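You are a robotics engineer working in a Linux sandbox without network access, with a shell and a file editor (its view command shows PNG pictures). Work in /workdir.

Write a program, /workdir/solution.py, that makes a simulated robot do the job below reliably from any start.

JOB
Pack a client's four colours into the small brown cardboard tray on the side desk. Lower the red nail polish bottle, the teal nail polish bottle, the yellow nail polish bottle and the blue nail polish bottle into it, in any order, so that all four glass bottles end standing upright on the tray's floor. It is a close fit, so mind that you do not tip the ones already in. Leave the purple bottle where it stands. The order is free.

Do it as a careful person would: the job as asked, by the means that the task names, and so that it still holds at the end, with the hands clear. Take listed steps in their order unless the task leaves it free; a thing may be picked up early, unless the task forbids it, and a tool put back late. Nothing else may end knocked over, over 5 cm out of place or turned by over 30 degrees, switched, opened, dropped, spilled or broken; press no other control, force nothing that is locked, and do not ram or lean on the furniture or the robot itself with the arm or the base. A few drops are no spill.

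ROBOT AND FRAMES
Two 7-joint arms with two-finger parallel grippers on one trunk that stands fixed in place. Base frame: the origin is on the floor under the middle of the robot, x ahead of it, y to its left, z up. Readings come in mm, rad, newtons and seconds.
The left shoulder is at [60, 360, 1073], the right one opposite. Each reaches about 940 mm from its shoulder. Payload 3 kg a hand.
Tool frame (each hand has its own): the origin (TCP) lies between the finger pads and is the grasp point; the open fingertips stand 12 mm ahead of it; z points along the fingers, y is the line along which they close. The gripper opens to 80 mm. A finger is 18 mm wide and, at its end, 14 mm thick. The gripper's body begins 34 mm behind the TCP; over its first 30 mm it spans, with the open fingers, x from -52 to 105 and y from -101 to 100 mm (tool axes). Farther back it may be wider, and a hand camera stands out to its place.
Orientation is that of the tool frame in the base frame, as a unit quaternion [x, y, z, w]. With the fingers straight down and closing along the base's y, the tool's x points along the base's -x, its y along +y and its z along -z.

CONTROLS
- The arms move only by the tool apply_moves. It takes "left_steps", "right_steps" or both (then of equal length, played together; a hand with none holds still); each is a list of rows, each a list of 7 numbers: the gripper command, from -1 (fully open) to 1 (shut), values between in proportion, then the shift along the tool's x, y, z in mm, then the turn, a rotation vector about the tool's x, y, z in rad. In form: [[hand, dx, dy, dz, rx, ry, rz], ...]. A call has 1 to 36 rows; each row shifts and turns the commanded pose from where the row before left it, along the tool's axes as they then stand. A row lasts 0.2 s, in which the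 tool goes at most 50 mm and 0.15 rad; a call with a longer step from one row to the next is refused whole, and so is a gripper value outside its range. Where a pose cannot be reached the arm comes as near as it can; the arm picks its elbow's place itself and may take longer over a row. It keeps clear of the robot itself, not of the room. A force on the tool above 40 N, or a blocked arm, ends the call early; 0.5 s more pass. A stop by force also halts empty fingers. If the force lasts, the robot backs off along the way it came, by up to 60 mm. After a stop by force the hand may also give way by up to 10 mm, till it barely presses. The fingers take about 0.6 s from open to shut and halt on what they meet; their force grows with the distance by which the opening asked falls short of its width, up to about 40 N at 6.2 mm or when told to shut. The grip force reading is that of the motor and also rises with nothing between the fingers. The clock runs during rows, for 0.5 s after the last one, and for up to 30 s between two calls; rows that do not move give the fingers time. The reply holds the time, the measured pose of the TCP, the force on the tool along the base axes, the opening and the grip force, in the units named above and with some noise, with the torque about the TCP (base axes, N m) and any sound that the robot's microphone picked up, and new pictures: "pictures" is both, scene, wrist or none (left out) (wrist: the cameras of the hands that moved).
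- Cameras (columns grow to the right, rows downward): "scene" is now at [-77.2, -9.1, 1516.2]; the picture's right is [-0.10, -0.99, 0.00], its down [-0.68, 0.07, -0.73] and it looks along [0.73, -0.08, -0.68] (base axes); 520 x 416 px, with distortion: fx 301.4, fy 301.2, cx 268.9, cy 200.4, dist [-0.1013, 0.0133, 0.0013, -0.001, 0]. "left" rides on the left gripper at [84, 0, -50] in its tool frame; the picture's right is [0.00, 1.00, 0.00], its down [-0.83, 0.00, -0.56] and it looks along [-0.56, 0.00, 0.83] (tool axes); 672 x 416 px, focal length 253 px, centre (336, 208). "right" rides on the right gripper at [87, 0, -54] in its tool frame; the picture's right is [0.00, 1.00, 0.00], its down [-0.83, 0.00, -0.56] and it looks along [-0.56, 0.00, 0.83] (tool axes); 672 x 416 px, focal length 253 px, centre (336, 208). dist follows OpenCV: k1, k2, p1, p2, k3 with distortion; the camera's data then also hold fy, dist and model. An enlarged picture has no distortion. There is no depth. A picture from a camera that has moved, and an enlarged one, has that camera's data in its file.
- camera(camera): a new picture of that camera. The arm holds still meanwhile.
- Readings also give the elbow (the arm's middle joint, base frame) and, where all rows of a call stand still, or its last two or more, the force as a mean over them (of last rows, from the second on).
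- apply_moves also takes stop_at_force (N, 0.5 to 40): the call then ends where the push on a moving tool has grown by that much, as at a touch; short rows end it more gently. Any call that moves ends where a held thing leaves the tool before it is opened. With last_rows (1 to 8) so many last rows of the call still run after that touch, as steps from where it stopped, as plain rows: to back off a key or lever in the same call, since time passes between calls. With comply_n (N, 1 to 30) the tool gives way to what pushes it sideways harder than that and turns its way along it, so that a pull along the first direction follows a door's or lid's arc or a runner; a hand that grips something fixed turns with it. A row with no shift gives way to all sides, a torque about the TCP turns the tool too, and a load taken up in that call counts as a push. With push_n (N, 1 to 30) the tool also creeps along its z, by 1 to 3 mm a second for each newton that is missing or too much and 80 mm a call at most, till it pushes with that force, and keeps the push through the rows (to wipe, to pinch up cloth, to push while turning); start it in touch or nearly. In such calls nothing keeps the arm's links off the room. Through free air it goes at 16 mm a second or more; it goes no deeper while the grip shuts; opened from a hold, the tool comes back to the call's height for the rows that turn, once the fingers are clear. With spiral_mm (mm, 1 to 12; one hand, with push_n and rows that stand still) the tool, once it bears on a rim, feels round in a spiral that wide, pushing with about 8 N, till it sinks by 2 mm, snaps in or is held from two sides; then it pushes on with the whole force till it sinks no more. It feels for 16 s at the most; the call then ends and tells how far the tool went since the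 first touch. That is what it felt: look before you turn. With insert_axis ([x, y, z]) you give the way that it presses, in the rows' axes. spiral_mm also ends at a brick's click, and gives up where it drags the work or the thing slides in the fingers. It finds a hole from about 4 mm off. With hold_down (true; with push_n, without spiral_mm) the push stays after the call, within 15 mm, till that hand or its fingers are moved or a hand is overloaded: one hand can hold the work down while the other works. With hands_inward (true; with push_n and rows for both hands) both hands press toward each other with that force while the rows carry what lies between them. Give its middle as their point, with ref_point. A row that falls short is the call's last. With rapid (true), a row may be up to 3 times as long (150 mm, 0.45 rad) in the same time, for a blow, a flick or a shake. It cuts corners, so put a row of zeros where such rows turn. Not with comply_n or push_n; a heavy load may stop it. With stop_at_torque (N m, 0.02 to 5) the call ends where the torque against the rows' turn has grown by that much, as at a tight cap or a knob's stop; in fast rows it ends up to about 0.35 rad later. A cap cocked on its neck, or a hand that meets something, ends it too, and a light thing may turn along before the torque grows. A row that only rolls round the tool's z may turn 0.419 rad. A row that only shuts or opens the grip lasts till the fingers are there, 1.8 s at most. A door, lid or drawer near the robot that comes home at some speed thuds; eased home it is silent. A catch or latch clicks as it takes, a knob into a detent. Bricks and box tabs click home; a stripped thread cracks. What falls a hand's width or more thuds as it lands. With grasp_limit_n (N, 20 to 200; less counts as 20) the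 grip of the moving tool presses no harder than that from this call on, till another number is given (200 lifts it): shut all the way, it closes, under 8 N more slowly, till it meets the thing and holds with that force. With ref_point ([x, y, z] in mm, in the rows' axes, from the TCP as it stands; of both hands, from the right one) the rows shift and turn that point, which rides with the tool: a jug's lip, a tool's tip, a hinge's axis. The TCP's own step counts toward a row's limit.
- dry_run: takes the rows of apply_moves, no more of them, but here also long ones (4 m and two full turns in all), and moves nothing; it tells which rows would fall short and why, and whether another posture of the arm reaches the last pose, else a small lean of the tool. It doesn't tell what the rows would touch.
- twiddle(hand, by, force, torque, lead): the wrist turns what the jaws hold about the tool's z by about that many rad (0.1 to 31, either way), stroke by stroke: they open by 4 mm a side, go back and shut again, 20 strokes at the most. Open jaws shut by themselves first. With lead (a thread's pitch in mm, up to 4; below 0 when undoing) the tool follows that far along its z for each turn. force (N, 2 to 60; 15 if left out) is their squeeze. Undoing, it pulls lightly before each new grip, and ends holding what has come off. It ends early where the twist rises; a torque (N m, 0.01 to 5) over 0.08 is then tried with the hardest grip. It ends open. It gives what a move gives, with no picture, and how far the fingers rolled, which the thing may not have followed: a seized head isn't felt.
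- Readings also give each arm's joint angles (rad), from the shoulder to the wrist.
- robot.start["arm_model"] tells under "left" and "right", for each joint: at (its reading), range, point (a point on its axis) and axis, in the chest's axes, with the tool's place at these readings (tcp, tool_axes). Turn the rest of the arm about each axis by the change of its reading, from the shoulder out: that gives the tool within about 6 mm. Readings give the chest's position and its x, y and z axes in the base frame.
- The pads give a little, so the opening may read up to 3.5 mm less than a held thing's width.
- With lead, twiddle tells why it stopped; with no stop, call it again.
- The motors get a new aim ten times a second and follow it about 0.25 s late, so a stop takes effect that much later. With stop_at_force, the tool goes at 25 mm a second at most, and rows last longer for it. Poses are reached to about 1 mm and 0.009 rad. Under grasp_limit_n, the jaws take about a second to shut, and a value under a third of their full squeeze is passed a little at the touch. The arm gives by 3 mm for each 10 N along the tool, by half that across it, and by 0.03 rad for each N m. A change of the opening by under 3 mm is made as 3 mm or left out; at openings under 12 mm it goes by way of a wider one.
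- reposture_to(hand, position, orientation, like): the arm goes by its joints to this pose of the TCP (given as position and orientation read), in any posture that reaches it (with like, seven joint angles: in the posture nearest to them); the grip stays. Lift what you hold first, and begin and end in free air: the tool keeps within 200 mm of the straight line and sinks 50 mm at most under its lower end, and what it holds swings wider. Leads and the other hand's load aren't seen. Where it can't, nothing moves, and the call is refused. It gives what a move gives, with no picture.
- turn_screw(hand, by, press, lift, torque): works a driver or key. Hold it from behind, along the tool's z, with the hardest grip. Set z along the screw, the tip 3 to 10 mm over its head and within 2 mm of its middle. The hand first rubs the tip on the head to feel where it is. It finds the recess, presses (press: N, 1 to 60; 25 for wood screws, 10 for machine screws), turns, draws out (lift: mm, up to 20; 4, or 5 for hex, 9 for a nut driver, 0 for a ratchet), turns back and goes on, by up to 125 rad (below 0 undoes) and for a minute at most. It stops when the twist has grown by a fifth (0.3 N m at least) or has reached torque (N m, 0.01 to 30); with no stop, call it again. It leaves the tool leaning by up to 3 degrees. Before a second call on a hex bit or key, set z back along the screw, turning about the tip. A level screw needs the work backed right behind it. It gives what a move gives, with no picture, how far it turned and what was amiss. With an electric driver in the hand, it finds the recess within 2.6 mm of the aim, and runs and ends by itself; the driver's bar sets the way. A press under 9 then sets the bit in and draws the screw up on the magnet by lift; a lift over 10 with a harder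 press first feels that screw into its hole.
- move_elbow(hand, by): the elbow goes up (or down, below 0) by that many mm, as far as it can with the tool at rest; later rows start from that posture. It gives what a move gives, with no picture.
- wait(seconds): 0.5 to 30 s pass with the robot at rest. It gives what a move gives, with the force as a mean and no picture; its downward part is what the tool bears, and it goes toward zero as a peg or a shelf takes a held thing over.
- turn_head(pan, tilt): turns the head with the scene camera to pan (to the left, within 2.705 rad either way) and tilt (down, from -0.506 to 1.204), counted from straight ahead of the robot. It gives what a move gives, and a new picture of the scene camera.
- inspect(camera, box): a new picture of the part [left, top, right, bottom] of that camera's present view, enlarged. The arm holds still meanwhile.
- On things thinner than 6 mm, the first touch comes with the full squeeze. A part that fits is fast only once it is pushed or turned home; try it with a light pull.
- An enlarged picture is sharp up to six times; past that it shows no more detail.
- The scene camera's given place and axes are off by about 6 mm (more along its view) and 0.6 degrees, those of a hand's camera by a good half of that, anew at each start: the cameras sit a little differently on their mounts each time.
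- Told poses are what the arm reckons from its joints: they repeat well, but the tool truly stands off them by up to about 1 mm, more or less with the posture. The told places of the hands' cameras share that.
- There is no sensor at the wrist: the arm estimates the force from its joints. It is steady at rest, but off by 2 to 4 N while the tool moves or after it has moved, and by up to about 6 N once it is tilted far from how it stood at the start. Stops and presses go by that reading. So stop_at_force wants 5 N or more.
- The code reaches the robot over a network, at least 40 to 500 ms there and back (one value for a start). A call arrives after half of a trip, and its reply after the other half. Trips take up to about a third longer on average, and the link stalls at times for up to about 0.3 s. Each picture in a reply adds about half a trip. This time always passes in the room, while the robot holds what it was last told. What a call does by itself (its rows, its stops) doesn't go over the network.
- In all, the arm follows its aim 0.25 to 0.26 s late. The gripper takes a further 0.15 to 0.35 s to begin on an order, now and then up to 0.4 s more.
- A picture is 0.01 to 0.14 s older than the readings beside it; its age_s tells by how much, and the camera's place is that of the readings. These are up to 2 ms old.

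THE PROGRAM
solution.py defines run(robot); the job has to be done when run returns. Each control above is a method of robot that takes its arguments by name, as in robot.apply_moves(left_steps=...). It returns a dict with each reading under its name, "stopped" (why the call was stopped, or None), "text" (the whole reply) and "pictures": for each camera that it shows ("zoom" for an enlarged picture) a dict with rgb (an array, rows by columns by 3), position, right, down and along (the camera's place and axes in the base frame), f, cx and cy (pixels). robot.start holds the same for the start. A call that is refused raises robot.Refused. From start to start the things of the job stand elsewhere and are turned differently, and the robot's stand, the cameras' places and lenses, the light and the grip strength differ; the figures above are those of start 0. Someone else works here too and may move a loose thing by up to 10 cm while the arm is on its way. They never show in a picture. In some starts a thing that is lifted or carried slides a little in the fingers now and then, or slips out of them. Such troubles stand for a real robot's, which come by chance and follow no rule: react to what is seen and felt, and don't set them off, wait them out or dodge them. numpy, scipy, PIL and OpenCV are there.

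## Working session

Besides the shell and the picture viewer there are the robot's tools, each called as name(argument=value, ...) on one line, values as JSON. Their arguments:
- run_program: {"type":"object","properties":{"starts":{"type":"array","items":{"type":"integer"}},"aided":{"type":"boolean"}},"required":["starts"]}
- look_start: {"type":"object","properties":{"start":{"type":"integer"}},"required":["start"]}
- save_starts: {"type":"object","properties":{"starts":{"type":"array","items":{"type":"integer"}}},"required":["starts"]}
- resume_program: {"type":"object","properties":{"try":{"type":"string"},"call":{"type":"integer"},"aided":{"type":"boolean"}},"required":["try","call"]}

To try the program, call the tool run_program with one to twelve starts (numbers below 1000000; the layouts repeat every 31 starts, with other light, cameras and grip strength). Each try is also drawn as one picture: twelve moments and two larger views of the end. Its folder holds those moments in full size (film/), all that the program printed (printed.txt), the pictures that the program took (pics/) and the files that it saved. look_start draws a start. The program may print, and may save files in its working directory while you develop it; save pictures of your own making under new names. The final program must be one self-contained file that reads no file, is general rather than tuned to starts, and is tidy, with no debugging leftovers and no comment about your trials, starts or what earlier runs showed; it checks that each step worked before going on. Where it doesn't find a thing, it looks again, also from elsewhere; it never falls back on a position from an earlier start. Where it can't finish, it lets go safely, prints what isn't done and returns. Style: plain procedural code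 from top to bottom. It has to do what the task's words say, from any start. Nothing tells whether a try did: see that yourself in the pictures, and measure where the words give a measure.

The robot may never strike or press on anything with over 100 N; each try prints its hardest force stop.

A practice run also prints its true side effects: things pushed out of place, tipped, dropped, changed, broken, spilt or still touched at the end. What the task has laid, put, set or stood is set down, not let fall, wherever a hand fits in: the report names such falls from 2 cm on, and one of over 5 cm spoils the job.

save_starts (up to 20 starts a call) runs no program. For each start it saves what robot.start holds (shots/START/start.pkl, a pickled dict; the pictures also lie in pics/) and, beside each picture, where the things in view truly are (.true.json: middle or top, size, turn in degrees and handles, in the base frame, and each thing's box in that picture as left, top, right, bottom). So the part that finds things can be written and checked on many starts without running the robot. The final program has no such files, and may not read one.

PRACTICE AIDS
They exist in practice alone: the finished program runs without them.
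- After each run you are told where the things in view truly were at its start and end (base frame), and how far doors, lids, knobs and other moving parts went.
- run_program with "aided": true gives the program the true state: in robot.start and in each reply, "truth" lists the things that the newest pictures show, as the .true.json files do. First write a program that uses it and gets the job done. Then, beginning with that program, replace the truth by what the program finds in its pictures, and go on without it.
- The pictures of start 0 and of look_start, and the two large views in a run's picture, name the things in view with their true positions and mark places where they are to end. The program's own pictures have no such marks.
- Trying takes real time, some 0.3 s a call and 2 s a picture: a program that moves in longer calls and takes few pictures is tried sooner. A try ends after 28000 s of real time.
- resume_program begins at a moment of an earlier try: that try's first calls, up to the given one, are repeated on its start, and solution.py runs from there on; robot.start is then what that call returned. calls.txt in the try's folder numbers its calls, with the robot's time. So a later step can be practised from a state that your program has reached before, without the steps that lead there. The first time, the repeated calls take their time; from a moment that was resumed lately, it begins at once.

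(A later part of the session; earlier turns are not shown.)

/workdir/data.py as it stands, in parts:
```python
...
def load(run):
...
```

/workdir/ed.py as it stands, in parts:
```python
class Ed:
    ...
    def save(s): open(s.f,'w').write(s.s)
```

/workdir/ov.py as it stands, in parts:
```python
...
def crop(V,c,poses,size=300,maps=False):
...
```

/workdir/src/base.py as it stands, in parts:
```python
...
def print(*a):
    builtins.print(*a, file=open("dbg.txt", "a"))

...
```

run_program(starts=[112,113,114,115,116,117,118,119,120,121,122,123])

```text
start 112: the program ran to its end; ended at 142 s after 62 calls; force stops 0; side effects: none; picture: runs/021_start112/film.png
truly, at the start (base frame, mm): nail polish bottle middle [787.0, 19.0, 789.0], turned -45.0 degrees; trinket tray top [787.0, -151.0, 773.0], turned -47.0 degrees; nail polish bottle middle [681.0, -45.0, 789.0], turned -45.0 degrees; nail polish bottle middle [617.0, -151.0, 789.0], turned -45.0 degrees; nail polish bottle middle [688.0, -264.0, 789.0], turned -45.0 degrees; nail polish bottle cap middle [617.0, -151.0, 826.0], turned -45.0 degrees; nail polish bottle cap middle [688.0, -264.0, 826.0], turned -45.0 degrees; nail polish bottle cap middle [787.0, 19.0, 826.0], turned -45.0 degrees; nail polish bottle cap middle [681.0, -45.0, 826.0], turned -45.0 degrees; trinket tray middle [787.0, -151.0, 788.0], turned -45.0 degrees; nail polish bottle cap middle [851.0, -313.0, 826.0], turned -45.0 degrees; nail art chest first left drawer middle [424.0, -667.0, 907.0], slid to 0.0 (shut 0.0, open 92.0); nail polish bottle middle [851.0, -313.0, 789.0], turned -45.0 degrees; nail art chest second left drawer middle [424.0, -667.0, 858.0], slid to 0.0 (shut 0.0, open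 92.0)
truly, at the end (base frame, mm): nail polish bottle middle [824.0, -154.0, 792.0], turned -60.0 degrees; trinket tray top [787.0, -151.0, 773.0], turned -47.0 degrees; nail polish bottle middle [783.0, -117.0, 792.0], turned -48.0 degrees; nail polish bottle middle [753.0, -147.0, 792.0], turned -40.0 degrees; nail polish bottle middle [792.0, -183.0, 792.0], turned -49.0 degrees; nail art chest first left drawer middle [424.0, -667.0, 907.0], slid to 0.0 (shut 0.0, open 92.0); nail art chest second left drawer middle [424.0, -667.0, 858.0], slid to 0.0 (shut 0.0, open 92.0); nail art chest third left drawer middle [424.0, -667.0, 809.0], slid to 0.0 (shut 0.0, open 92.0); nail art chest first centre drawer middle [355.0, -736.0, 907.0], slid to 0.0 (shut 0.0, open 92.0); nail art chest fourth left drawer middle [424.0, -667.0, 760.0], slid to -0.0 (shut 0.0, open 92.0); nail art chest second centre drawer middle [355.0, -736.0, 858.0], slid to 0.0 (shut 0.0, open 92.0); nail art chest middle [361.0, -742.0, 840.0], turned -135.0 degrees; nail art chest third centre drawer middle [355.0, -736.0, 809.0], slid to 0.0 (shut 0.0, open 92.0)
truly, parts that move: nail art chest first left drawer slides from 0 (shut) to 92 (open) mm: 0 at the start, 0 to 0 on the way, 0 at the end; nail art chest second left drawer slides from 0 (shut) to 92 (open) mm: 0 at the start, 0 to 0 on the way, 0 at the end; nail art chest third left drawer slides from 0 (shut) to 92 (open) mm: 0 at the start, 0 to 0 on the way, 0 at the end; nail art chest first centre drawer slides from 0 (shut) to 92 (open) mm: 0 at the start, 0 to 0 on the way, 0 at the end; nail art chest fourth left drawer slides from 0 (shut) to 92 (open) mm: -0 at the start, -0 to -0 on the way, -0 at the end; nail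 art chest second centre drawer slides from 0 (shut) to 92 (open) mm: 0 at the start, 0 to 0 on the way, 0 at the end; nail art chest third centre drawer slides from 0 (shut) to 92 (open) mm: 0 at the start, 0 to 0 on the way, 0 at the end
All four bottles stand in the tray.

start 113: the program ran to its end; ended at 157 s after 58 calls; force stops 0; side effects: none; picture: runs/021_start113/film.png
truly, at the start (base frame, mm): nail polish bottle middle [797.0, 203.0, 789.0], turned -45.0 degrees; trinket tray top [797.0, 33.0, 773.0], turned -47.0 degrees; nail polish bottle middle [691.0, 139.0, 789.0], turned -45.0 degrees; nail polish bottle middle [627.0, 33.0, 789.0], turned -45.0 degrees; nail polish bottle middle [698.0, -80.0, 789.0], turned -45.0 degrees; nail polish bottle cap middle [698.0, -80.0, 826.0], turned -45.0 degrees; nail polish bottle cap middle [691.0, 139.0, 826.0], turned -45.0 degrees; nail polish bottle cap middle [627.0, 33.0, 826.0], turned -45.0 degrees; nail polish bottle cap middle [797.0, 203.0, 826.0], turned -45.0 degrees; nail polish bottle cap middle [861.0, -129.0, 826.0], turned -45.0 degrees
truly, at the end (base frame, mm): nail polish bottle middle [832.0, 29.0, 792.0], turned -61.0 degrees; trinket tray top [797.0, 33.0, 773.0], turned -47.0 degrees; nail polish bottle middle [792.0, 67.0, 792.0], turned -67.0 degrees; nail polish bottle middle [763.0, 38.0, 792.0], turned -46.0 degrees; nail polish bottle middle [801.0, 1.0, 792.0], turned -40.0 degrees; nail art chest first left drawer middle [424.0, -667.0, 907.0], slid to 0.0 (shut 0.0, open 92.0); nail art chest second left drawer middle [424.0, -667.0, 858.0], slid to 0.0 (shut 0.0, open 92.0); nail art chest third left drawer middle [424.0, -667.0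, 809.0], slid to 0.0 (shut 0.0, open 92.0); nail art chest first centre drawer middle [355.0, -736.0, 907.0], slid to 0.0 (shut 0.0, open 92.0); nail art chest fourth left drawer middle [424.0, -667.0, 760.0], slid to -0.0 (shut 0.0, open 92.0); nail art chest second centre drawer middle [355.0, -736.0, 858.0], slid to 0.0 (shut 0.0, open 92.0); nail art chest middle [361.0, -742.0, 840.0], turned -135.0 degrees; nail art chest third centre drawer middle [355.0, -736.0, 809.0], slid to 0.0 (shut 0.0, open 92.0)
truly, parts that move: nail art chest first left drawer slides from 0 (shut) to 92 (open) mm: 0 at the start, 0 to 0 on the way, 0 at the end; nail art chest second left drawer slides from 0 (shut) to 92 (open) mm: 0 at the start, 0 to 0 on the way, 0 at the end; nail art chest third left drawer slides from 0 (shut) to 92 (open) mm: 0 at the start, 0 to 0 on the way, 0 at the end; nail art chest first centre drawer slides from 0 (shut) to 92 (open) mm: 0 at the start, 0 to 0 on the way, 0 at the end; nail art chest fourth left drawer slides from 0 (shut) to 92 (open) mm: -0 at the start, -0 to -0 on the way, -0 at the end; nail art chest second centre drawer slides from 0 (shut) to 92 (open) mm: 0 at the start, 0 to 0 on the way, 0 at the end; nail art chest third centre drawer slides from 0 (shut) to 92 (open) mm: 0 at the start, 0 to 0 on the way, 0 at the end
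All four bottles stand in the tray.

start 114: the program ran to its end; ended at 159 s after 58 calls; force stops 0; side effects: none; picture: runs/021_start114/film.png
truly, at the start (base frame, mm): nail polish bottle middle [704.0, 111.0, 789.0], turned -45.0 degrees; trinket tray top [704.0, -59.0, 773.0], turned -47.0 degrees; nail polish bottle middle [598.0, 47.0, 789.0], turned -45.0 degrees; nail polish bottle middle [535.0, -59.0, 789.0], turned -45.0 degrees; nail polish bottle middle [605.0, -172.0, 789.0], turned -45.0 degrees; nail polish bottle cap middle [598.0, 47.0, 826.0], turned -45.0 degrees; nail polish bottle cap middle [704.0, 111.0, 826.0], turned -45.0 degrees; nail polish bottle cap middle [605.0, -172.0, 826.0], turned -45.0 degrees; nail polish bottle cap middle [535.0, -59.0, 826.0], turned -45.0 degrees; nail polish bottle cap middle [768.0, -222.0, 826.0], turned -45.0 degrees; nail polish bottle middle [768.0, -222.0, 789.0], turned -45.0 degrees; nail art chest first left drawer middle [460.0, -631.0, 907.0], slid to 0.0 (shut 0.0, open 92.0); trinket tray middle [704.0, -59.0, 788.0], turned -45.0 degrees; nail art chest second left drawer middle [460.0, -631.0, 858.0], slid to 0.0 (shut 0.0, open 92.0); nail art chest third left drawer middle [460.0, -631.0, 809.0], slid to 0.0 (shut 0.0, open 92.0)
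truly, at the end (base frame, mm): nail polish bottle middle [738.0, -63.0, 792.0], turned -59.0 degrees; trinket tray top [704.0, -59.0, 773.0], turned -47.0 degrees; nail polish bottle middle [699.0, -26.0, 792.0], turned -45.0 degrees; nail polish bottle middle [670.0, -55.0, 792.0], turned -7.0 degrees; nail polish bottle middle [709.0, -92.0, 792.0], turned -60.0 degrees; nail art chest first left drawer middle [460.0, -631.0, 907.0], slid to 0.0 (shut 0.0, open 92.0); nail art chest second left drawer middle [460.0, -631.0, 858.0], slid to 0.0 (shut 0.0, open 92.0); nail art chest third left drawer middle [460.0, -631.0, 809.0], slid to 0.0 (shut 0.0, open 92.0); nail art chest first centre drawer middle [390.0, -701.0, 907.0], slid to 0.0 (shut 0.0, open 92.0); nail art chest second centre drawer middle [390.0, -701.0, 858.0], slid to 0.0 (shut 0.0, open 92.0); nail art chest fourth left drawer middle [460.0, -631.0, 760.0], slid to -0.0 (shut 0.0, open 92.0); nail art chest middle [396.0, -707.0, 840.0], turned -135.0 degrees; nail art chest third centre drawer middle [390.0, -701.0, 809.0], slid to 0.0 (shut 0.0, open 92.0); nail art chest fourth centre drawer middle [390.0, -701.0, 760.0], slid to -0.0 (shut 0.0, open 92.0); nail art chest first right drawer middle [320.0, -771.0, 907.0], slid to 0.0 (shut 0.0, open 92.0); nail polish bottle cap middle [768.0, -222.0, 826.0], turned -45.0 degrees
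truly, parts that move: nail art chest first left drawer slides from 0 (shut) to 92 (open) mm: 0 at the start, 0 to 0 on the way, 0 at the end; nail art chest second left drawer slides from 0 (shut) to 92 (open) mm: 0 at the start, 0 to 0 on the way, 0 at the end; nail art chest third left drawer slides from 0 (shut) to 92 (open) mm: 0 at the start, 0 to 0 on the way, 0 at the end; nail art chest first centre drawer slides from 0 (shut) to 92 (open) mm: 0 at the start, 0 to 0 on the way, 0 at the end; nail art chest second centre drawer slides from 0 (shut) to 92 (open) mm: 0 at the start, 0 to 0 on the way, 0 at the end; nail art chest fourth left drawer slides from 0 (shut) to 92 (open) mm: -0 at the start, -0 to -0 on the way, -0 at the end; nail art chest third centre drawer slides from 0 (shut) to 92 (open) mm: 0 at the start, 0 to 0 on the way, 0 at the end; nail art chest fourth centre drawer slides from 0 (shut) to 92 (open) mm: -0 at the start, -0 to -0 on the way, -0 at the end
All four bottles stand in the tray.

start 115: the program ran to its end; ended at 158 s after 58 calls; force stops 0; side effects: none; picture: runs/021_start115/film.png
truly, at the start (base frame, mm): nail polish bottle middle [667.0, 140.0, 789.0], turned -45.0 degrees; trinket tray top [667.0, -30.0, 773.0], turned -47.0 degrees; nail polish bottle middle [561.0, 76.0, 789.0], turned -45.0 degrees; nail polish bottle middle [497.0, -30.0, 789.0], turned -45.0 degrees; nail polish bottle middle [568.0, -143.0, 789.0], turned -45.0 degrees; nail polish bottle cap middle [568.0, -143.0, 826.0], turned -45.0 degrees; nail polish bottle cap middle [497.0, -30.0, 826.0], turned -45.0 degrees; nail polish bottle cap middle [731.0, -193.0, 826.0], turned -45.0 degrees; nail polish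 bottle cap middle [667.0, 140.0, 826.0], turned -45.0 degrees; nail polish bottle cap middle [561.0, 76.0, 826.0], turned -45.0 degrees; nail polish bottle middle [731.0, -193.0, 789.0], turned -45.0 degrees; trinket tray middle [667.0, -30.0, 788.0], turned -45.0 degrees
truly, at the end (base frame, mm): nail polish bottle middle [701.0, -34.0, 792.0], turned -59.0 degrees; trinket tray top [667.0, -30.0, 773.0], turned -47.0 degrees; nail polish bottle middle [663.0, 4.0, 792.0], turned -43.0 degrees; nail polish bottle middle [633.0, -26.0, 792.0], turned -42.0 degrees; nail polish bottle middle [670.0, -64.0, 792.0], turned -41.0 degrees; nail art chest first left drawer middle [425.0, -666.0, 907.0], slid to 0.0 (shut 0.0, open 92.0); nail art chest second left drawer middle [425.0, -666.0, 858.0], slid to 0.0 (shut 0.0, open 92.0); nail art chest third left drawer middle [425.0, -666.0, 809.0], slid to 0.0 (shut 0.0, open 92.0); nail art chest first centre drawer middle [355.0, -736.0, 907.0], slid to 0.0 (shut 0.0, open 92.0); nail art chest fourth left drawer middle [425.0, -666.0, 760.0], slid to -0.0 (shut 0.0, open 92.0); nail art chest second centre drawer middle [355.0, -736.0, 858.0], slid to 0.0 (shut 0.0, open 92.0); nail polish bottle cap middle [731.0, -193.0, 826.0], turned -45.0 degrees; nail art chest middle [361.0, -742.0, 840.0], turned -135.0 degrees; nail art chest third centre drawer middle [355.0, -736.0, 809.0], slid to 0.0 (shut 0.0, open 92.0); nail polish bottle middle [731.0, -193.0, 789.0], turned -45.0 degrees; nail polish bottle cap middle [670.0, -64.0, 829.0], turned -41.0 degrees
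truly, parts that move: nail art chest first left drawer slides from 0 (shut) to 92 (open) mm: 0 at the start, 0 to 0 on the way, 0 at the end; nail art chest second left drawer slides from 0 (shut) to 92 (open) mm: 0 at the start, 0 to 0 on the way, 0 at the end; nail art chest third left drawer slides from 0 (shut) to 92 (open) mm: 0 at the start, 0 to 0 on the way, 0 at the end; nail art chest first centre drawer slides from 0 (shut) to 92 (open) mm: 0 at the start, 0 to 0 on the way, 0 at the end; nail art chest fourth left drawer slides from 0 (shut) to 92 (open) mm: -0 at the start, -0 to -0 on the way, -0 at the end; nail art chest second centre drawer slides from 0 (shut) to 92 (open) mm: 0 at the start, 0 to 0 on the way, 0 at the end; nail art chest third centre drawer slides from 0 (shut) to 92 (open) mm: 0 at the start, 0 to 0 on the way, 0 at the end
All four bottles stand in the tray.

start 116: the program ran to its end; ended at 166 s after 59 calls; force stops 0; side effects: none; picture: runs/021_start116/film.png
truly, at the start (base frame, mm): nail polish bottle middle [761.0, 96.0, 789.0], turned -45.0 degrees; trinket tray top [761.0, -74.0, 773.0], turned -47.0 degrees; nail polish bottle middle [655.0, 33.0, 789.0], turned -45.0 degrees; nail polish bottle middle [591.0, -74.0, 789.0], turned -45.0 degrees; nail polish bottle middle [662.0, -187.0, 789.0], turned -45.0 degrees; nail polish bottle cap middle [591.0, -74.0, 826.0], turned -45.0 degrees; nail polish bottle cap middle [662.0, -187.0, 826.0], turned -45.0 degrees; nail polish bottle cap middle [655.0, 33.0, 826.0], turned -45.0 degrees; nail polish bottle cap middle [761.0, 96.0, 826.0], turned -45.0 degrees; trinket tray middle [761.0, -74.0, 788.0], turned -45.0 degrees;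 nail polish bottle cap middle [824.0, -236.0, 826.0], turned -45.0 degrees; nail polish bottle middle [824.0, -236.0, 789.0], turned -45.0 degrees
truly, at the end (base frame, mm): nail polish bottle middle [759.0, -41.0, 792.0], turned -50.0 degrees; trinket tray top [761.0, -73.0, 773.0], turned -47.0 degrees; nail polish bottle middle [792.0, -78.0, 792.0], turned -47.0 degrees; nail polish bottle middle [726.0, -70.0, 792.0], turned -38.0 degrees; nail polish bottle middle [765.0, -106.0, 792.0], turned -41.0 degrees; nail art chest first left drawer middle [460.0, -702.0, 907.0], slid to 0.0 (shut 0.0, open 92.0); nail art chest second left drawer middle [460.0, -702.0, 858.0], slid to 0.0 (shut 0.0, open 92.0); nail art chest third left drawer middle [460.0, -702.0, 809.0], slid to 0.0 (shut 0.0, open 92.0); nail art chest first centre drawer middle [390.0, -772.0, 907.0], slid to 0.0 (shut 0.0, open 92.0); nail art chest fourth left drawer middle [460.0, -702.0, 760.0], slid to -0.0 (shut 0.0, open 92.0); nail art chest second centre drawer middle [390.0, -772.0, 858.0], slid to 0.0 (shut 0.0, open 92.0)
truly, parts that move: nail art chest first left drawer slides from 0 (shut) to 92 (open) mm: 0 at the start, 0 to 0 on the way, 0 at the end; nail art chest second left drawer slides from 0 (shut) to 92 (open) mm: 0 at the start, 0 to 0 on the way, 0 at the end; nail art chest third left drawer slides from 0 (shut) to 92 (open) mm: 0 at the start, 0 to 0 on the way, 0 at the end; nail art chest first centre drawer slides from 0 (shut) to 92 (open) mm: 0 at the start, 0 to 0 on the way, 0 at the end; nail art chest fourth left drawer slides from 0 (shut) to 92 (open) mm: -0 at the start, -0 to -0 on the way, -0 at the end; nail art chest second centre drawer slides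 from 0 (shut) to 92 (open) mm: 0 at the start, 0 to 0 on the way, 0 at the end
All four bottles stand in the tray.

start 117: the program ran to its end; ended at 232 s after 90 calls; force stops 0; side effects: none; picture: runs/021_start117/film.png
truly, at the start (base frame, mm): nail polish bottle middle [798.0, 204.0, 789.0], turned -45.0 degrees; trinket tray top [798.0, 34.0, 773.0], turned -47.0 degrees; nail polish bottle middle [691.0, 140.0, 789.0], turned -45.0 degrees; nail polish bottle middle [628.0, 34.0, 789.0], turned -45.0 degrees; nail polish bottle middle [699.0, -79.0, 789.0], turned -45.0 degrees; nail polish bottle cap middle [691.0, 140.0, 826.0], turned -45.0 degrees; nail polish bottle cap middle [699.0, -79.0, 826.0], turned -45.0 degrees; nail polish bottle cap middle [798.0, 204.0, 826.0], turned -45.0 degrees; nail polish bottle cap middle [628.0, 34.0, 826.0], turned -45.0 degrees; nail polish bottle cap middle [861.0, -128.0, 826.0], turned -45.0 degrees; trinket tray middle [798.0, 34.0, 788.0], turned -45.0 degrees; nail polish bottle middle [861.0, -128.0, 789.0], turned -45.0 degrees
truly, at the end (base frame, mm): nail polish bottle middle [833.0, 29.0, 792.0], turned -72.0 degrees; trinket tray top [798.0, 34.0, 773.0], turned -47.0 degrees; nail polish bottle middle [794.0, 67.0, 792.0], turned -43.0 degrees; nail polish bottle middle [762.0, 38.0, 792.0], turned -45.0 degrees; nail polish bottle middle [801.0, 2.0, 792.0], turned -50.0 degrees; nail art chest first left drawer middle [425.0, -666.0, 907.0], slid to 0.0 (shut 0.0, open 92.0); nail art chest second left drawer middle [425.0, -666.0, 858.0], slid to 0.0 (shut 0.0, open 92.0); nail art chest third left drawer middle [425.0, -666.0, 809.0], slid to 0.0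 (shut 0.0, open 92.0); nail art chest first centre drawer middle [355.0, -736.0, 907.0], slid to 0.0 (shut 0.0, open 92.0); nail art chest fourth left drawer middle [425.0, -666.0, 760.0], slid to -0.0 (shut 0.0, open 92.0); nail art chest second centre drawer middle [355.0, -736.0, 858.0], slid to 0.0 (shut 0.0, open 92.0); nail art chest middle [361.0, -742.0, 840.0], turned -135.0 degrees; nail art chest third centre drawer middle [355.0, -736.0, 809.0], slid to 0.0 (shut 0.0, open 92.0)
truly, parts that move: nail art chest first left drawer slides from 0 (shut) to 92 (open) mm: 0 at the start, 0 to 0 on the way, 0 at the end; nail art chest second left drawer slides from 0 (shut) to 92 (open) mm: 0 at the start, 0 to 0 on the way, 0 at the end; nail art chest third left drawer slides from 0 (shut) to 92 (open) mm: 0 at the start, 0 to 0 on the way, 0 at the end; nail art chest first centre drawer slides from 0 (shut) to 92 (open) mm: 0 at the start, 0 to 0 on the way, 0 at the end; nail art chest fourth left drawer slides from 0 (shut) to 92 (open) mm: -0 at the start, -0 to -0 on the way, -0 at the end; nail art chest second centre drawer slides from 0 (shut) to 92 (open) mm: 0 at the start, 0 to 0 on the way, 0 at the end; nail art chest third centre drawer slides from 0 (shut) to 92 (open) mm: 0 at the start, 0 to 0 on the way, 0 at the end
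The red bottle slipped out of the fingers.
The blue bottle slipped out of the fingers.
All four bottles stand in the tray.

start 118: the program ran to its end; ended at 148 s after 59 calls; force stops 0; side effects: none; picture: runs/021_start118/film.png
truly, at the start (base frame, mm): nail polish bottle middle [779.0, 114.0, 789.0], turned -45.0 degrees; trinket tray top [779.0, -56.0, 773.0], turned -47.0 degrees; nail polish bottle middle [672.0, 50.0, 789.0], turned -45.0 degrees; nail polish bottle middle [609.0, -56.0, 789.0], turned -45.0 degrees; nail polish bottle middle [680.0, -169.0, 789.0], turned -45.0 degrees; nail polish bottle cap middle [672.0, 50.0, 826.0], turned -45.0 degrees; nail polish bottle cap middle [779.0, 114.0, 826.0], turned -45.0 degrees; nail polish bottle cap middle [680.0, -169.0, 826.0], turned -45.0 degrees; nail polish bottle cap middle [609.0, -56.0, 826.0], turned -45.0 degrees; trinket tray middle [779.0, -56.0, 788.0], turned -45.0 degrees
truly, at the end (base frame, mm): nail polish bottle middle [776.0, -24.0, 792.0], turned -50.0 degrees; trinket tray top [779.0, -56.0, 773.0], turned -47.0 degrees; nail polish bottle middle [810.0, -60.0, 792.0], turned -43.0 degrees; nail polish bottle middle [745.0, -53.0, 792.0], turned -47.0 degrees; nail polish bottle middle [782.0, -90.0, 792.0], turned -40.0 degrees; nail art chest first left drawer middle [460.0, -702.0, 907.0], slid to 0.0 (shut 0.0, open 92.0); nail art chest second left drawer middle [460.0, -702.0, 858.0], slid to 0.0 (shut 0.0, open 92.0); nail art chest third left drawer middle [460.0, -702.0, 809.0], slid to 0.0 (shut 0.0, open 92.0); nail art chest first centre drawer middle [390.0, -772.0, 907.0], slid to 0.0 (shut 0.0, open 92.0); nail art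 chest fourth left drawer middle [460.0, -702.0, 760.0], slid to -0.0 (shut 0.0, open 92.0); nail art chest second centre drawer middle [390.0, -772.0, 858.0], slid to 0.0 (shut 0.0, open 92.0)
truly, parts that move: nail art chest first left drawer slides from 0 (shut) to 92 (open) mm: 0 at the start, 0 to 0 on the way, 0 at the end; nail art chest second left drawer slides from 0 (shut) to 92 (open) mm: 0 at the start, 0 to 0 on the way, 0 at the end; nail art chest third left drawer slides from 0 (shut) to 92 (open) mm: 0 at the start, 0 to 0 on the way, 0 at the end; nail art chest fourth left drawer slides from 0 (shut) to 92 (open) mm: -0 at the start, -0 to -0 on the way, -0 at the end; nail art chest first centre drawer slides from 0 (shut) to 92 (open) mm: 0 at the start, 0 to 0 on the way, 0 at the end; nail art chest second centre drawer slides from 0 (shut) to 92 (open) mm: 0 at the start, 0 to 0 on the way, 0 at the end
All four bottles stand in the tray.

start 119: the program ran to its end; ended at 345 s after 129 calls; force stops 0; side effects: none; picture: runs/021_start119/film.png
truly, at the start (base frame, mm): nail polish bottle middle [786.0, 192.0, 789.0], turned -45.0 degrees; trinket tray top [786.0, 23.0, 773.0], turned -47.0 degrees; nail polish bottle middle [680.0, 129.0, 789.0], turned -45.0 degrees; nail polish bottle middle [617.0, 23.0, 789.0], turned -45.0 degrees; nail polish bottle middle [687.0, -91.0, 789.0], turned -45.0 degrees; nail polish bottle cap middle [687.0, -91.0, 826.0], turned -45.0 degrees; nail polish bottle cap middle [680.0, 129.0, 826.0], turned -45.0 degrees; nail polish bottle cap middle [850.0, -140.0, 826.0], turned -45.0 degrees; nail polish bottle cap middle [617.0, 23.0, 826.0], turned -45.0 degrees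; nail polish bottle cap middle [786.0, 192.0, 826.0], turned -45.0 degrees; nail polish bottle middle [850.0, -140.0, 789.0], turned -45.0 degrees; trinket tray middle [786.0, 23.0, 788.0], turned -45.0 degrees
truly, at the end (base frame, mm): nail polish bottle middle [821.0, 19.0, 792.0], turned -60.0 degrees; trinket tray top [786.0, 23.0, 773.0], turned -47.0 degrees; nail polish bottle middle [781.0, 56.0, 792.0], turned -42.0 degrees; nail polish bottle middle [752.0, 27.0, 792.0], turned -43.0 degrees; nail polish bottle middle [789.0, -10.0, 792.0], turned -49.0 degrees; nail art chest first left drawer middle [424.0, -667.0, 907.0], slid to 0.0 (shut 0.0, open 92.0); nail art chest second left drawer middle [424.0, -667.0, 858.0], slid to 0.0 (shut 0.0, open 92.0); nail art chest third left drawer middle [424.0, -667.0, 809.0], slid to 0.0 (shut 0.0, open 92.0); nail art chest first centre drawer middle [355.0, -736.0, 907.0], slid to 0.0 (shut 0.0, open 92.0); nail art chest fourth left drawer middle [424.0, -667.0, 760.0], slid to -0.0 (shut 0.0, open 92.0); nail art chest second centre drawer middle [355.0, -736.0, 858.0], slid to 0.0 (shut 0.0, open 92.0); nail art chest middle [361.0, -742.0, 840.0], turned -135.0 degrees; nail art chest third centre drawer middle [355.0, -736.0, 809.0], slid to 0.0 (shut 0.0, open 92.0)
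truly, parts that move: nail art chest first left drawer slides from 0 (shut) to 92 (open) mm: 0 at the start, 0 to 0 on the way, 0 at the end; nail art chest second left drawer slides from 0 (shut) to 92 (open) mm: 0 at the start, 0 to 0 on the way, 0 at the end; nail art chest third left drawer slides from 0 (shut) to 92 (open) mm: 0 at the start, 0 to 0 on the way, 0 at the end; nail art chest fourth left drawer slides from 0 (shut) to 92 (open) mm: -0 at the start, -0 to -0 on the way, -0 at the end; nail art chest first centre drawer slides from 0 (shut) to 92 (open) mm: 0 at the start, 0 to 0 on the way, 0 at the end; nail art chest second centre drawer slides from 0 (shut) to 92 (open) mm: 0 at the start, 0 to 0 on the way, 0 at the end; nail art chest third centre drawer slides from 0 (shut) to 92 (open) mm: 0 at the start, 0 to 0 on the way, 0 at the end
The teal bottle slipped out of the fingers.
The blue bottle slipped out of the fingers.
All four bottles stand in the tray.

start 120: the program ran to its end; ended at 149 s after 59 calls; force stops 0; side effects: none; picture: runs/021_start120/film.png
truly, at the start (base frame, mm): nail polish bottle middle [810.0, 146.0, 789.0], turned -45.0 degrees; trinket tray top [810.0, -24.0, 773.0], turned -47.0 degrees; nail polish bottle middle [704.0, 82.0, 789.0], turned -45.0 degrees; nail polish bottle middle [641.0, -24.0, 789.0], turned -45.0 degrees; nail polish bottle middle [711.0, -137.0, 789.0], turned -45.0 degrees; nail polish bottle cap middle [641.0, -24.0, 826.0], turned -45.0 degrees; nail polish bottle cap middle [711.0, -137.0, 826.0], turned -45.0 degrees; nail polish bottle cap middle [704.0, 82.0, 826.0], turned -45.0 degrees; nail polish bottle cap middle [810.0, 146.0, 826.0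], turned -45.0 degrees; trinket tray middle [810.0, -24.0, 788.0], turned -45.0 degrees; nail polish bottle cap middle [874.0, -187.0, 826.0], turned -45.0 degrees; nail polish bottle middle [874.0, -187.0, 789.0], turned -45.0 degrees
truly, at the end (base frame, mm): nail polish bottle middle [809.0, 9.0, 792.0], turned -50.0 degrees; trinket tray top [811.0, -24.0, 773.0], turned -47.0 degrees; nail polish bottle middle [843.0, -27.0, 792.0], turned -48.0 degrees; nail polish bottle middle [776.0, -20.0, 792.0], turned -50.0 degrees; nail polish bottle middle [813.0, -57.0, 792.0], turned -41.0 degrees; nail art chest first left drawer middle [460.0, -702.0, 907.0], slid to 0.0 (shut 0.0, open 92.0); nail art chest second left drawer middle [460.0, -702.0, 858.0], slid to 0.0 (shut 0.0, open 92.0); nail art chest third left drawer middle [460.0, -702.0, 809.0], slid to 0.0 (shut 0.0, open 92.0); nail art chest first centre drawer middle [390.0, -772.0, 907.0], slid to 0.0 (shut 0.0, open 92.0); nail art chest fourth left drawer middle [460.0, -702.0, 760.0], slid to -0.0 (shut 0.0, open 92.0); nail art chest second centre drawer middle [390.0, -772.0, 858.0], slid to 0.0 (shut 0.0, open 92.0)
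truly, parts that move: nail art chest fourth left drawer slides from 0 (shut) to 92 (open) mm: -0 at the start, -0 to -0 on the way, -0 at the end; nail art chest first left drawer slides from 0 (shut) to 92 (open) mm: 0 at the start, 0 to 0 on the way, 0 at the end; nail art chest second left drawer slides from 0 (shut) to 92 (open) mm: 0 at the start, 0 to 0 on the way, 0 at the end; nail art chest third left drawer slides from 0 (shut) to 92 (open) mm: 0 at the start, 0 to 0 on the way, 0 at the end; nail art chest first centre drawer slides from 0 (shut) to 92 (open) mm: 0 at the start, 0 to 0 on the way, 0 at the end; nail art chest second centre drawer slides from 0 (shut) to 92 (open) mm: 0 at the start, 0 to 0 on the way, 0 at the end
All four bottles stand in the tray.

start 121: the program ran to its end; ended at 358 s after 123 calls; force stops 0; side effects: none; picture: runs/021_start121/film.png
truly, at the start (base frame, mm): nail polish bottle middle [821.0, 227.0, 789.0], turned -45.0 degrees; trinket tray top [821.0, 57.0, 773.0], turned -47.0 degrees; nail polish bottle middle [715.0, 163.0, 789.0], turned -45.0 degrees; nail polish bottle middle [651.0, 57.0, 789.0], turned -45.0 degrees; nail polish bottle middle [722.0, -56.0, 789.0], turned -45.0 degrees; nail polish bottle cap middle [722.0, -56.0, 826.0], turned -45.0 degrees; nail polish bottle cap middle [715.0, 163.0, 826.0], turned -45.0 degrees; nail polish bottle cap middle [651.0, 57.0, 826.0], turned -45.0 degrees; nail polish bottle cap middle [885.0, -105.0, 826.0], turned -45.0 degrees; nail polish bottle middle [885.0, -105.0, 789.0], turned -45.0 degrees; nail polish bottle cap middle [821.0, 227.0, 826.0], turned -45.0 degrees; trinket tray middle [821.0, 57.0, 788.0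], turned -45.0 degrees
truly, at the end (base frame, mm): nail polish bottle middle [857.0, 53.0, 792.0], turned -60.0 degrees; trinket tray top [821.0, 57.0, 773.0], turned -47.0 degrees; nail polish bottle middle [818.0, 90.0, 792.0], turned -50.0 degrees; nail polish bottle middle [788.0, 60.0, 792.0], turned -40.0 degrees; nail polish bottle middle [826.0, 24.0, 792.0], turned -9.0 degrees; nail art chest first left drawer middle [424.0, -667.0, 907.0], slid to 0.0 (shut 0.0, open 92.0); nail art chest second left drawer middle [424.0, -667.0, 858.0], slid to 0.0 (shut 0.0, open 92.0); nail art chest third left drawer middle [424.0, -667.0, 809.0], slid to 0.0 (shut 0.0, open 92.0); nail art chest fourth left drawer middle [424.0, -667.0, 760.0], slid to -0.0 (shut 0.0, open 92.0); nail art chest second centre drawer middle [355.0, -736.0, 858.0], slid to 0.0 (shut 0.0, open 92.0); nail art chest middle [361.0, -742.0, 840.0], turned -135.0 degrees; nail art chest third centre drawer middle [355.0, -736.0, 809.0], slid to 0.0 (shut 0.0, open 92.0)
truly, parts that move: nail art chest first left drawer slides from 0 (shut) to 92 (open) mm: 0 at the start, 0 to 0 on the way, 0 at the end; nail art chest second left drawer slides from 0 (shut) to 92 (open) mm: 0 at the start, 0 to 0 on the way, 0 at the end; nail art chest third left drawer slides from 0 (shut) to 92 (open) mm: 0 at the start, 0 to 0 on the way, 0 at the end; nail art chest fourth left drawer slides from 0 (shut) to 92 (open) mm: -0 at the start, -0 to -0 on the way, -0 at the end; nail art chest first centre drawer slides from 0 (shut) to 92 (open) mm: 0 at the start, 0 to 0 on the way, 0 at the end; nail art chest second centre drawer slides from 0 (shut) to 92 (open) mm: 0 at the start, 0 to 0 on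 the way, 0 at the end; nail art chest third centre drawer slides from 0 (shut) to 92 (open) mm: 0 at the start, 0 to 0 on the way, 0 at the end
The blue bottle slipped out of the fingers.
All four bottles stand in the tray.

start 122: the program ran to its end; ended at 176 s after 66 calls; force stops 0; side effects: none; picture: runs/021_start122/film.png
truly, at the start (base frame, mm): nail polish bottle middle [821.0, 227.0, 789.0], turned -45.0 degrees; trinket tray top [821.0, 57.0, 773.0], turned -47.0 degrees; nail polish bottle middle [715.0, 163.0, 789.0], turned -45.0 degrees; nail polish bottle middle [651.0, 57.0, 789.0], turned -45.0 degrees; nail polish bottle middle [722.0, -56.0, 789.0], turned -45.0 degrees; nail polish bottle cap middle [715.0, 163.0, 826.0], turned -45.0 degrees; nail polish bottle cap middle [821.0, 227.0, 826.0], turned -45.0 degrees; nail polish bottle cap middle [651.0, 57.0, 826.0], turned -45.0 degrees; nail polish bottle cap middle [722.0, -56.0, 826.0], turned -45.0 degrees; trinket tray middle [821.0, 57.0, 788.0], turned -45.0 degrees; nail polish bottle cap middle [885.0, -105.0, 826.0], turned -45.0 degrees; nail polish bottle middle [885.0, -105.0, 789.0], turned -45.0 degrees
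truly, at the end (base frame, mm): nail polish bottle middle [856.0, 53.0, 792.0], turned -61.0 degrees; trinket tray top [821.0, 57.0, 773.0], turned -47.0 degrees; nail polish bottle middle [817.0, 90.0, 792.0], turned -42.0 degrees; nail polish bottle middle [788.0, 62.0, 792.0], turned -45.0 degrees; nail polish bottle middle [826.0, 24.0, 792.0], turned -10.0 degrees; nail art chest first left drawer middle [424.0, -667.0, 907.0], slid to 0.0 (shut 0.0, open 92.0); nail art chest second left drawer middle [424.0, -667.0, 858.0], slid to 0.0 (shut 0.0, open 92.0); nail art chest third left drawer middle [424.0, -667.0, 809.0], slid to 0.0 (shut 0.0, open 92.0); nail art chest first centre drawer middle [355.0, -736.0, 907.0], slid to 0.0 (shut 0.0, open 92.0); nail art chest fourth left drawer middle [424.0, -667.0, 760.0], slid to -0.0 (shut 0.0, open 92.0); nail art chest second centre drawer middle [355.0, -736.0, 858.0], slid to 0.0 (shut 0.0, open 92.0); nail art chest middle [361.0, -742.0, 840.0], turned -135.0 degrees; nail art chest third centre drawer middle [355.0, -736.0, 809.0], slid to 0.0 (shut 0.0, open 92.0)
truly, parts that move: nail art chest first left drawer slides from 0 (shut) to 92 (open) mm: 0 at the start, 0 to 0 on the way, 0 at the end; nail art chest second left drawer slides from 0 (shut) to 92 (open) mm: 0 at the start, 0 to 0 on the way, 0 at the end; nail art chest third left drawer slides from 0 (shut) to 92 (open) mm: 0 at the start, 0 to 0 on the way, 0 at the end; nail art chest fourth left drawer slides from 0 (shut) to 92 (open) mm: -0 at the start, -0 to -0 on the way, -0 at the end; nail art chest second centre drawer slides from 0 (shut) to 92 (open) mm: 0 at the start, 0 to 0 on the way, 0 at the end; nail art chest third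 centre drawer slides from 0 (shut) to 92 (open) mm: 0 at the start, 0 to 0 on the way, 0 at the end; nail art chest first centre drawer slides from 0 (shut) to 92 (open) mm: 0 at the start, 0 to 0 on the way, 0 at the end
The teal bottle slipped out of the fingers.
All four bottles stand in the tray.

start 123: the program ran to its end; ended at 127 s after 56 calls; force stops 0; side effects: none; picture: runs/021_start123/film.png
truly, at the start (base frame, mm): nail polish bottle middle [821.0, 227.0, 789.0], turned -45.0 degrees; trinket tray top [821.0, 57.0, 773.0], turned -47.0 degrees; nail polish bottle middle [715.0, 163.0, 789.0], turned -45.0 degrees; nail polish bottle middle [651.0, 57.0, 789.0], turned -45.0 degrees; nail polish bottle middle [722.0, -56.0, 789.0], turned -45.0 degrees; nail polish bottle cap middle [715.0, 163.0, 826.0], turned -45.0 degrees; nail polish bottle cap middle [821.0, 227.0, 826.0], turned -45.0 degrees; nail polish bottle cap middle [651.0, 57.0, 826.0], turned -45.0 degrees; nail polish bottle cap middle [722.0, -56.0, 826.0], turned -45.0 degrees; trinket tray middle [821.0, 57.0, 788.0], turned -45.0 degrees
truly, at the end (base frame, mm): nail polish bottle middle [858.0, 54.0, 792.0], turned -60.0 degrees; trinket tray top [821.0, 57.0, 773.0], turned -47.0 degrees; nail polish bottle middle [817.0, 90.0, 792.0], turned -44.0 degrees; nail polish bottle middle [787.0, 61.0, 792.0], turned -47.0 degrees; nail polish bottle middle [826.0, 23.0, 792.0], turned -10.0 degrees; nail art chest first left drawer middle [424.0, -667.0, 907.0], slid to 0.0 (shut 0.0, open 92.0); nail art chest second left drawer middle [424.0, -667.0, 858.0], slid to 0.0 (shut 0.0, open 92.0); nail art chest third left drawer middle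 [424.0, -667.0, 809.0], slid to 0.0 (shut 0.0, open 92.0); nail art chest first centre drawer middle [355.0, -736.0, 907.0], slid to 0.0 (shut 0.0, open 92.0); nail art chest fourth left drawer middle [424.0, -667.0, 760.0], slid to -0.0 (shut 0.0, open 92.0); nail art chest second centre drawer middle [355.0, -736.0, 858.0], slid to 0.0 (shut 0.0, open 92.0); nail art chest middle [361.0, -742.0, 840.0], turned -135.0 degrees; nail art chest third centre drawer middle [355.0, -736.0, 809.0], slid to 0.0 (shut 0.0, open 92.0)
truly, parts that move: nail art chest first left drawer slides from 0 (shut) to 92 (open) mm: 0 at the start, 0 to 0 on the way, 0 at the end; nail art chest second left drawer slides from 0 (shut) to 92 (open) mm: 0 at the start, 0 to 0 on the way, 0 at the end; nail art chest third left drawer slides from 0 (shut) to 92 (open) mm: 0 at the start, 0 to 0 on the way, 0 at the end; nail art chest first centre drawer slides from 0 (shut) to 92 (open) mm: 0 at the start, 0 to 0 on the way, 0 at the end; nail art chest fourth left drawer slides from 0 (shut) to 92 (open) mm: -0 at the start, -0 to -0 on the way, -0 at the end; nail art chest second centre drawer slides from 0 (shut) to 92 (open) mm: 0 at the start, 0 to 0 on the way, 0 at the end; nail art chest third centre drawer slides from 0 (shut) to 92 (open) mm: 0 at the start, 0 to 0 on the way, 0 at the end
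All four bottles stand in the tray.
```

```bash
cd /workdir; python3 - <<'E'
import glob,os,json
import numpy as np
from PIL import Image, ImageDraw
runs=sorted(glob.glob('runs/021_*'))
W,H=336,260
sheet=Image.new('RGB',(W*4,H*3))
for i,r in enumerate(runs):
    ps=sorted(p for p in glob.glob(r+'/pics/*.png') if 'left' in os.path.basename(p) or 'right' in os.path.basename(p))
    im=Image.open(ps[-1]).convert('RGB').crop((168,20,504,280))
    ImageDraw.Draw(im).text((4,4),r.split('_')[-1]+' '+os.path.basename(ps[-1]),fill=(255,255,255))
    sheet.paste(im,((i%4)*W,(i//4)*H))
sheet.save('ends_112_123.png')
# spot
r='runs/019_start101'
j=json.load(open(r+'/pics/171_right.json'))
px=np.array([625-336+168,188+40.])
A=np.array([j['right'],j['down'],j['along']]); ray=np.append((px-[j['cx'],j['cy']])/j['f'],1)@A
P=np.array(j['position'])+ray*(770-j['position'][2])/ray[2]; print(P)
out=Image.new('RGB',(900,300))
for k,n in enumerate(['006_zoom','009_right','011_right']):
    j=json.load(open(f'{r}/pics/{n}.json')); A=np.array([j['right'],j['down'],j['along']])
    q=A@(P-j['position']); u=q[:2]/q[2]*j['f']+[j['cx'],j['cy']]; print(n,u)
    im=Image.open(f'{r}/pics/{n}.png').convert('RGB').crop((int(u[0])-50,int(u[1])-50,int(u[0])+50,int(u[1])+50)).resize((300,300),Image.BICUBIC)
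    out.paste(im,(k*300,0))
out.save('spot_check.png')
for r in ['runs/019_start101','runs/020_start109','runs/020_start111','runs/021_start117','runs/021_start119','runs/021_start121','runs/021_start122']:
    ps=sorted(p for p in glob.glob(r+'/pics/*.png') if 'left' in os.path.basename(p) or 'right' in os.path.basename(p))[2:]
    print(r,len(ps))
E
```

```text
[ 774.70052901 -353.09773616  770.        ]
006_zoom [390.6484839  192.76754768]
009_right [531.13296772 212.05368844]
011_right [458.54176932 212.82706862]
runs/019_start101 68
runs/020_start109 34
runs/020_start111 36
runs/021_start117 40
runs/021_start119 61
runs/021_start121 58
runs/021_start122 29
```

View /workdir/ends_112_123.png

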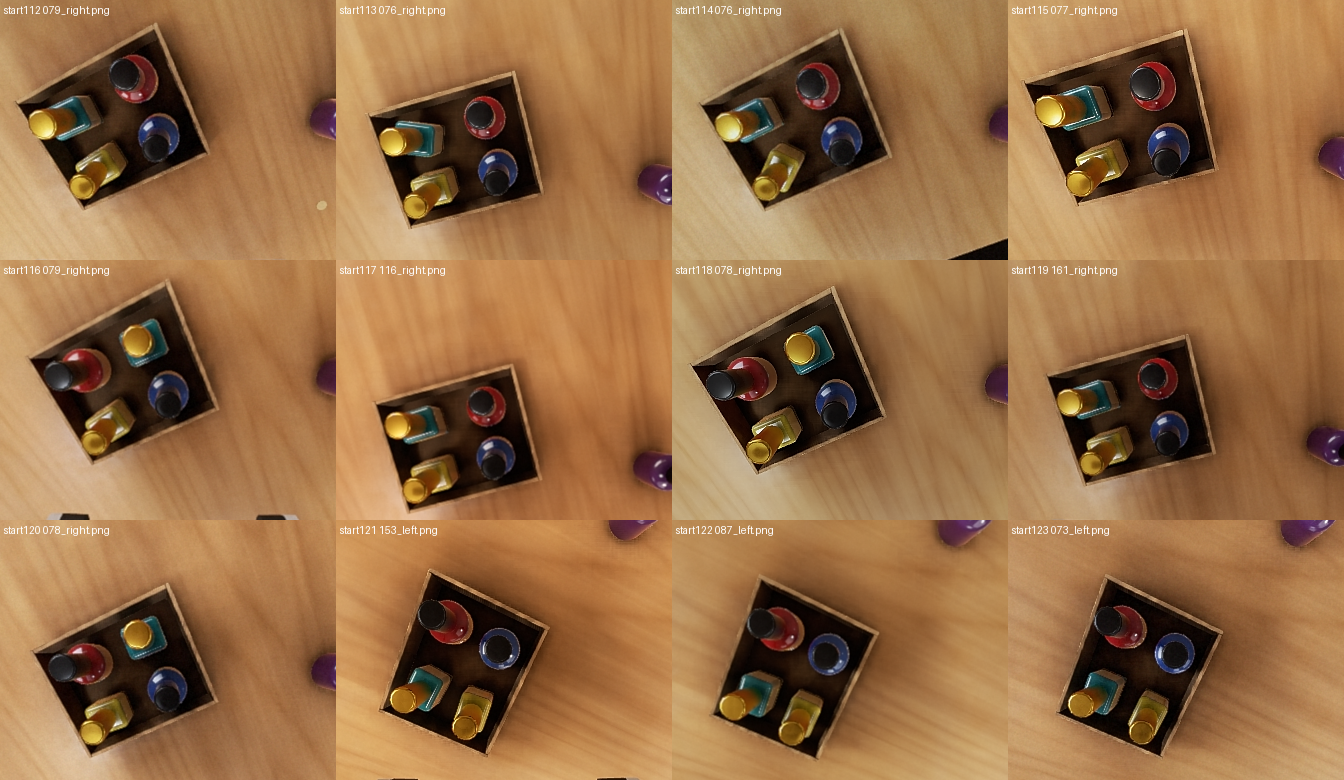

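View /workdir/spot_check.png

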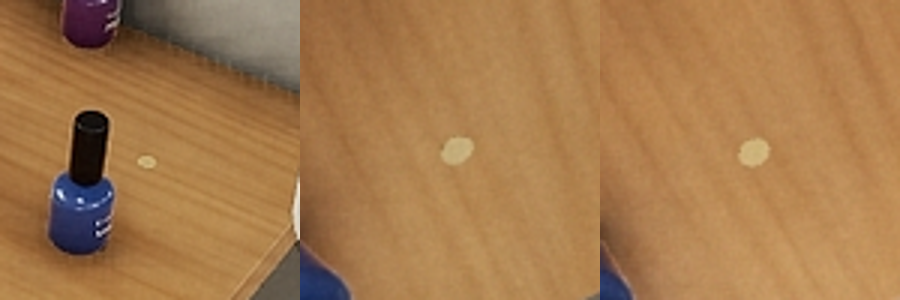

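```bash
cd /workdir; python3 - <<'E'
import glob,os
from PIL import Image, ImageDraw
def sheet(rs,name,step):
    ims=[]
    for r in rs:
        ps=sorted(p for p in glob.glob(r+'/pics/*.png') if 'left' in os.path.basename(p) or 'right' in os.path.basename(p))[2:]
        for p in ps[::step]:
            im=Image.open(p).convert('RGB').crop((112,20,560,356)).resize((168,126),Image.LANCZOS)
            ImageDraw.Draw(im).text((2,2),r[-3:]+' '+os.path.basename(p)[:5],fill=(255,255,255)); ims.append(im)
    n=10; S=Image.new('RGB',(168*n,126*((len(ims)+n-1)//n)))
    for i,im in enumerate(ims): S.paste(im,((i%n)*168,(i//n)*126))
    S.save(name)
sheet(['runs/019_start101','runs/021_start119','runs/021_start121'],'slips_a.png',2)
sheet(['runs/020_start109','runs/020_start111','runs/021_start117','runs/021_start122'],'slips_b.png',2)
E
md5sum solution.py runs/021_start123/solution.py; grep -nE "truth|open\(|pickle|dbg|TODO" solution.py
```

```text
b05d63aeee84a12046908f4c15a44d59  solution.py
b05d63aeee84a12046908f4c15a44d59  runs/021_start123/solution.py
```

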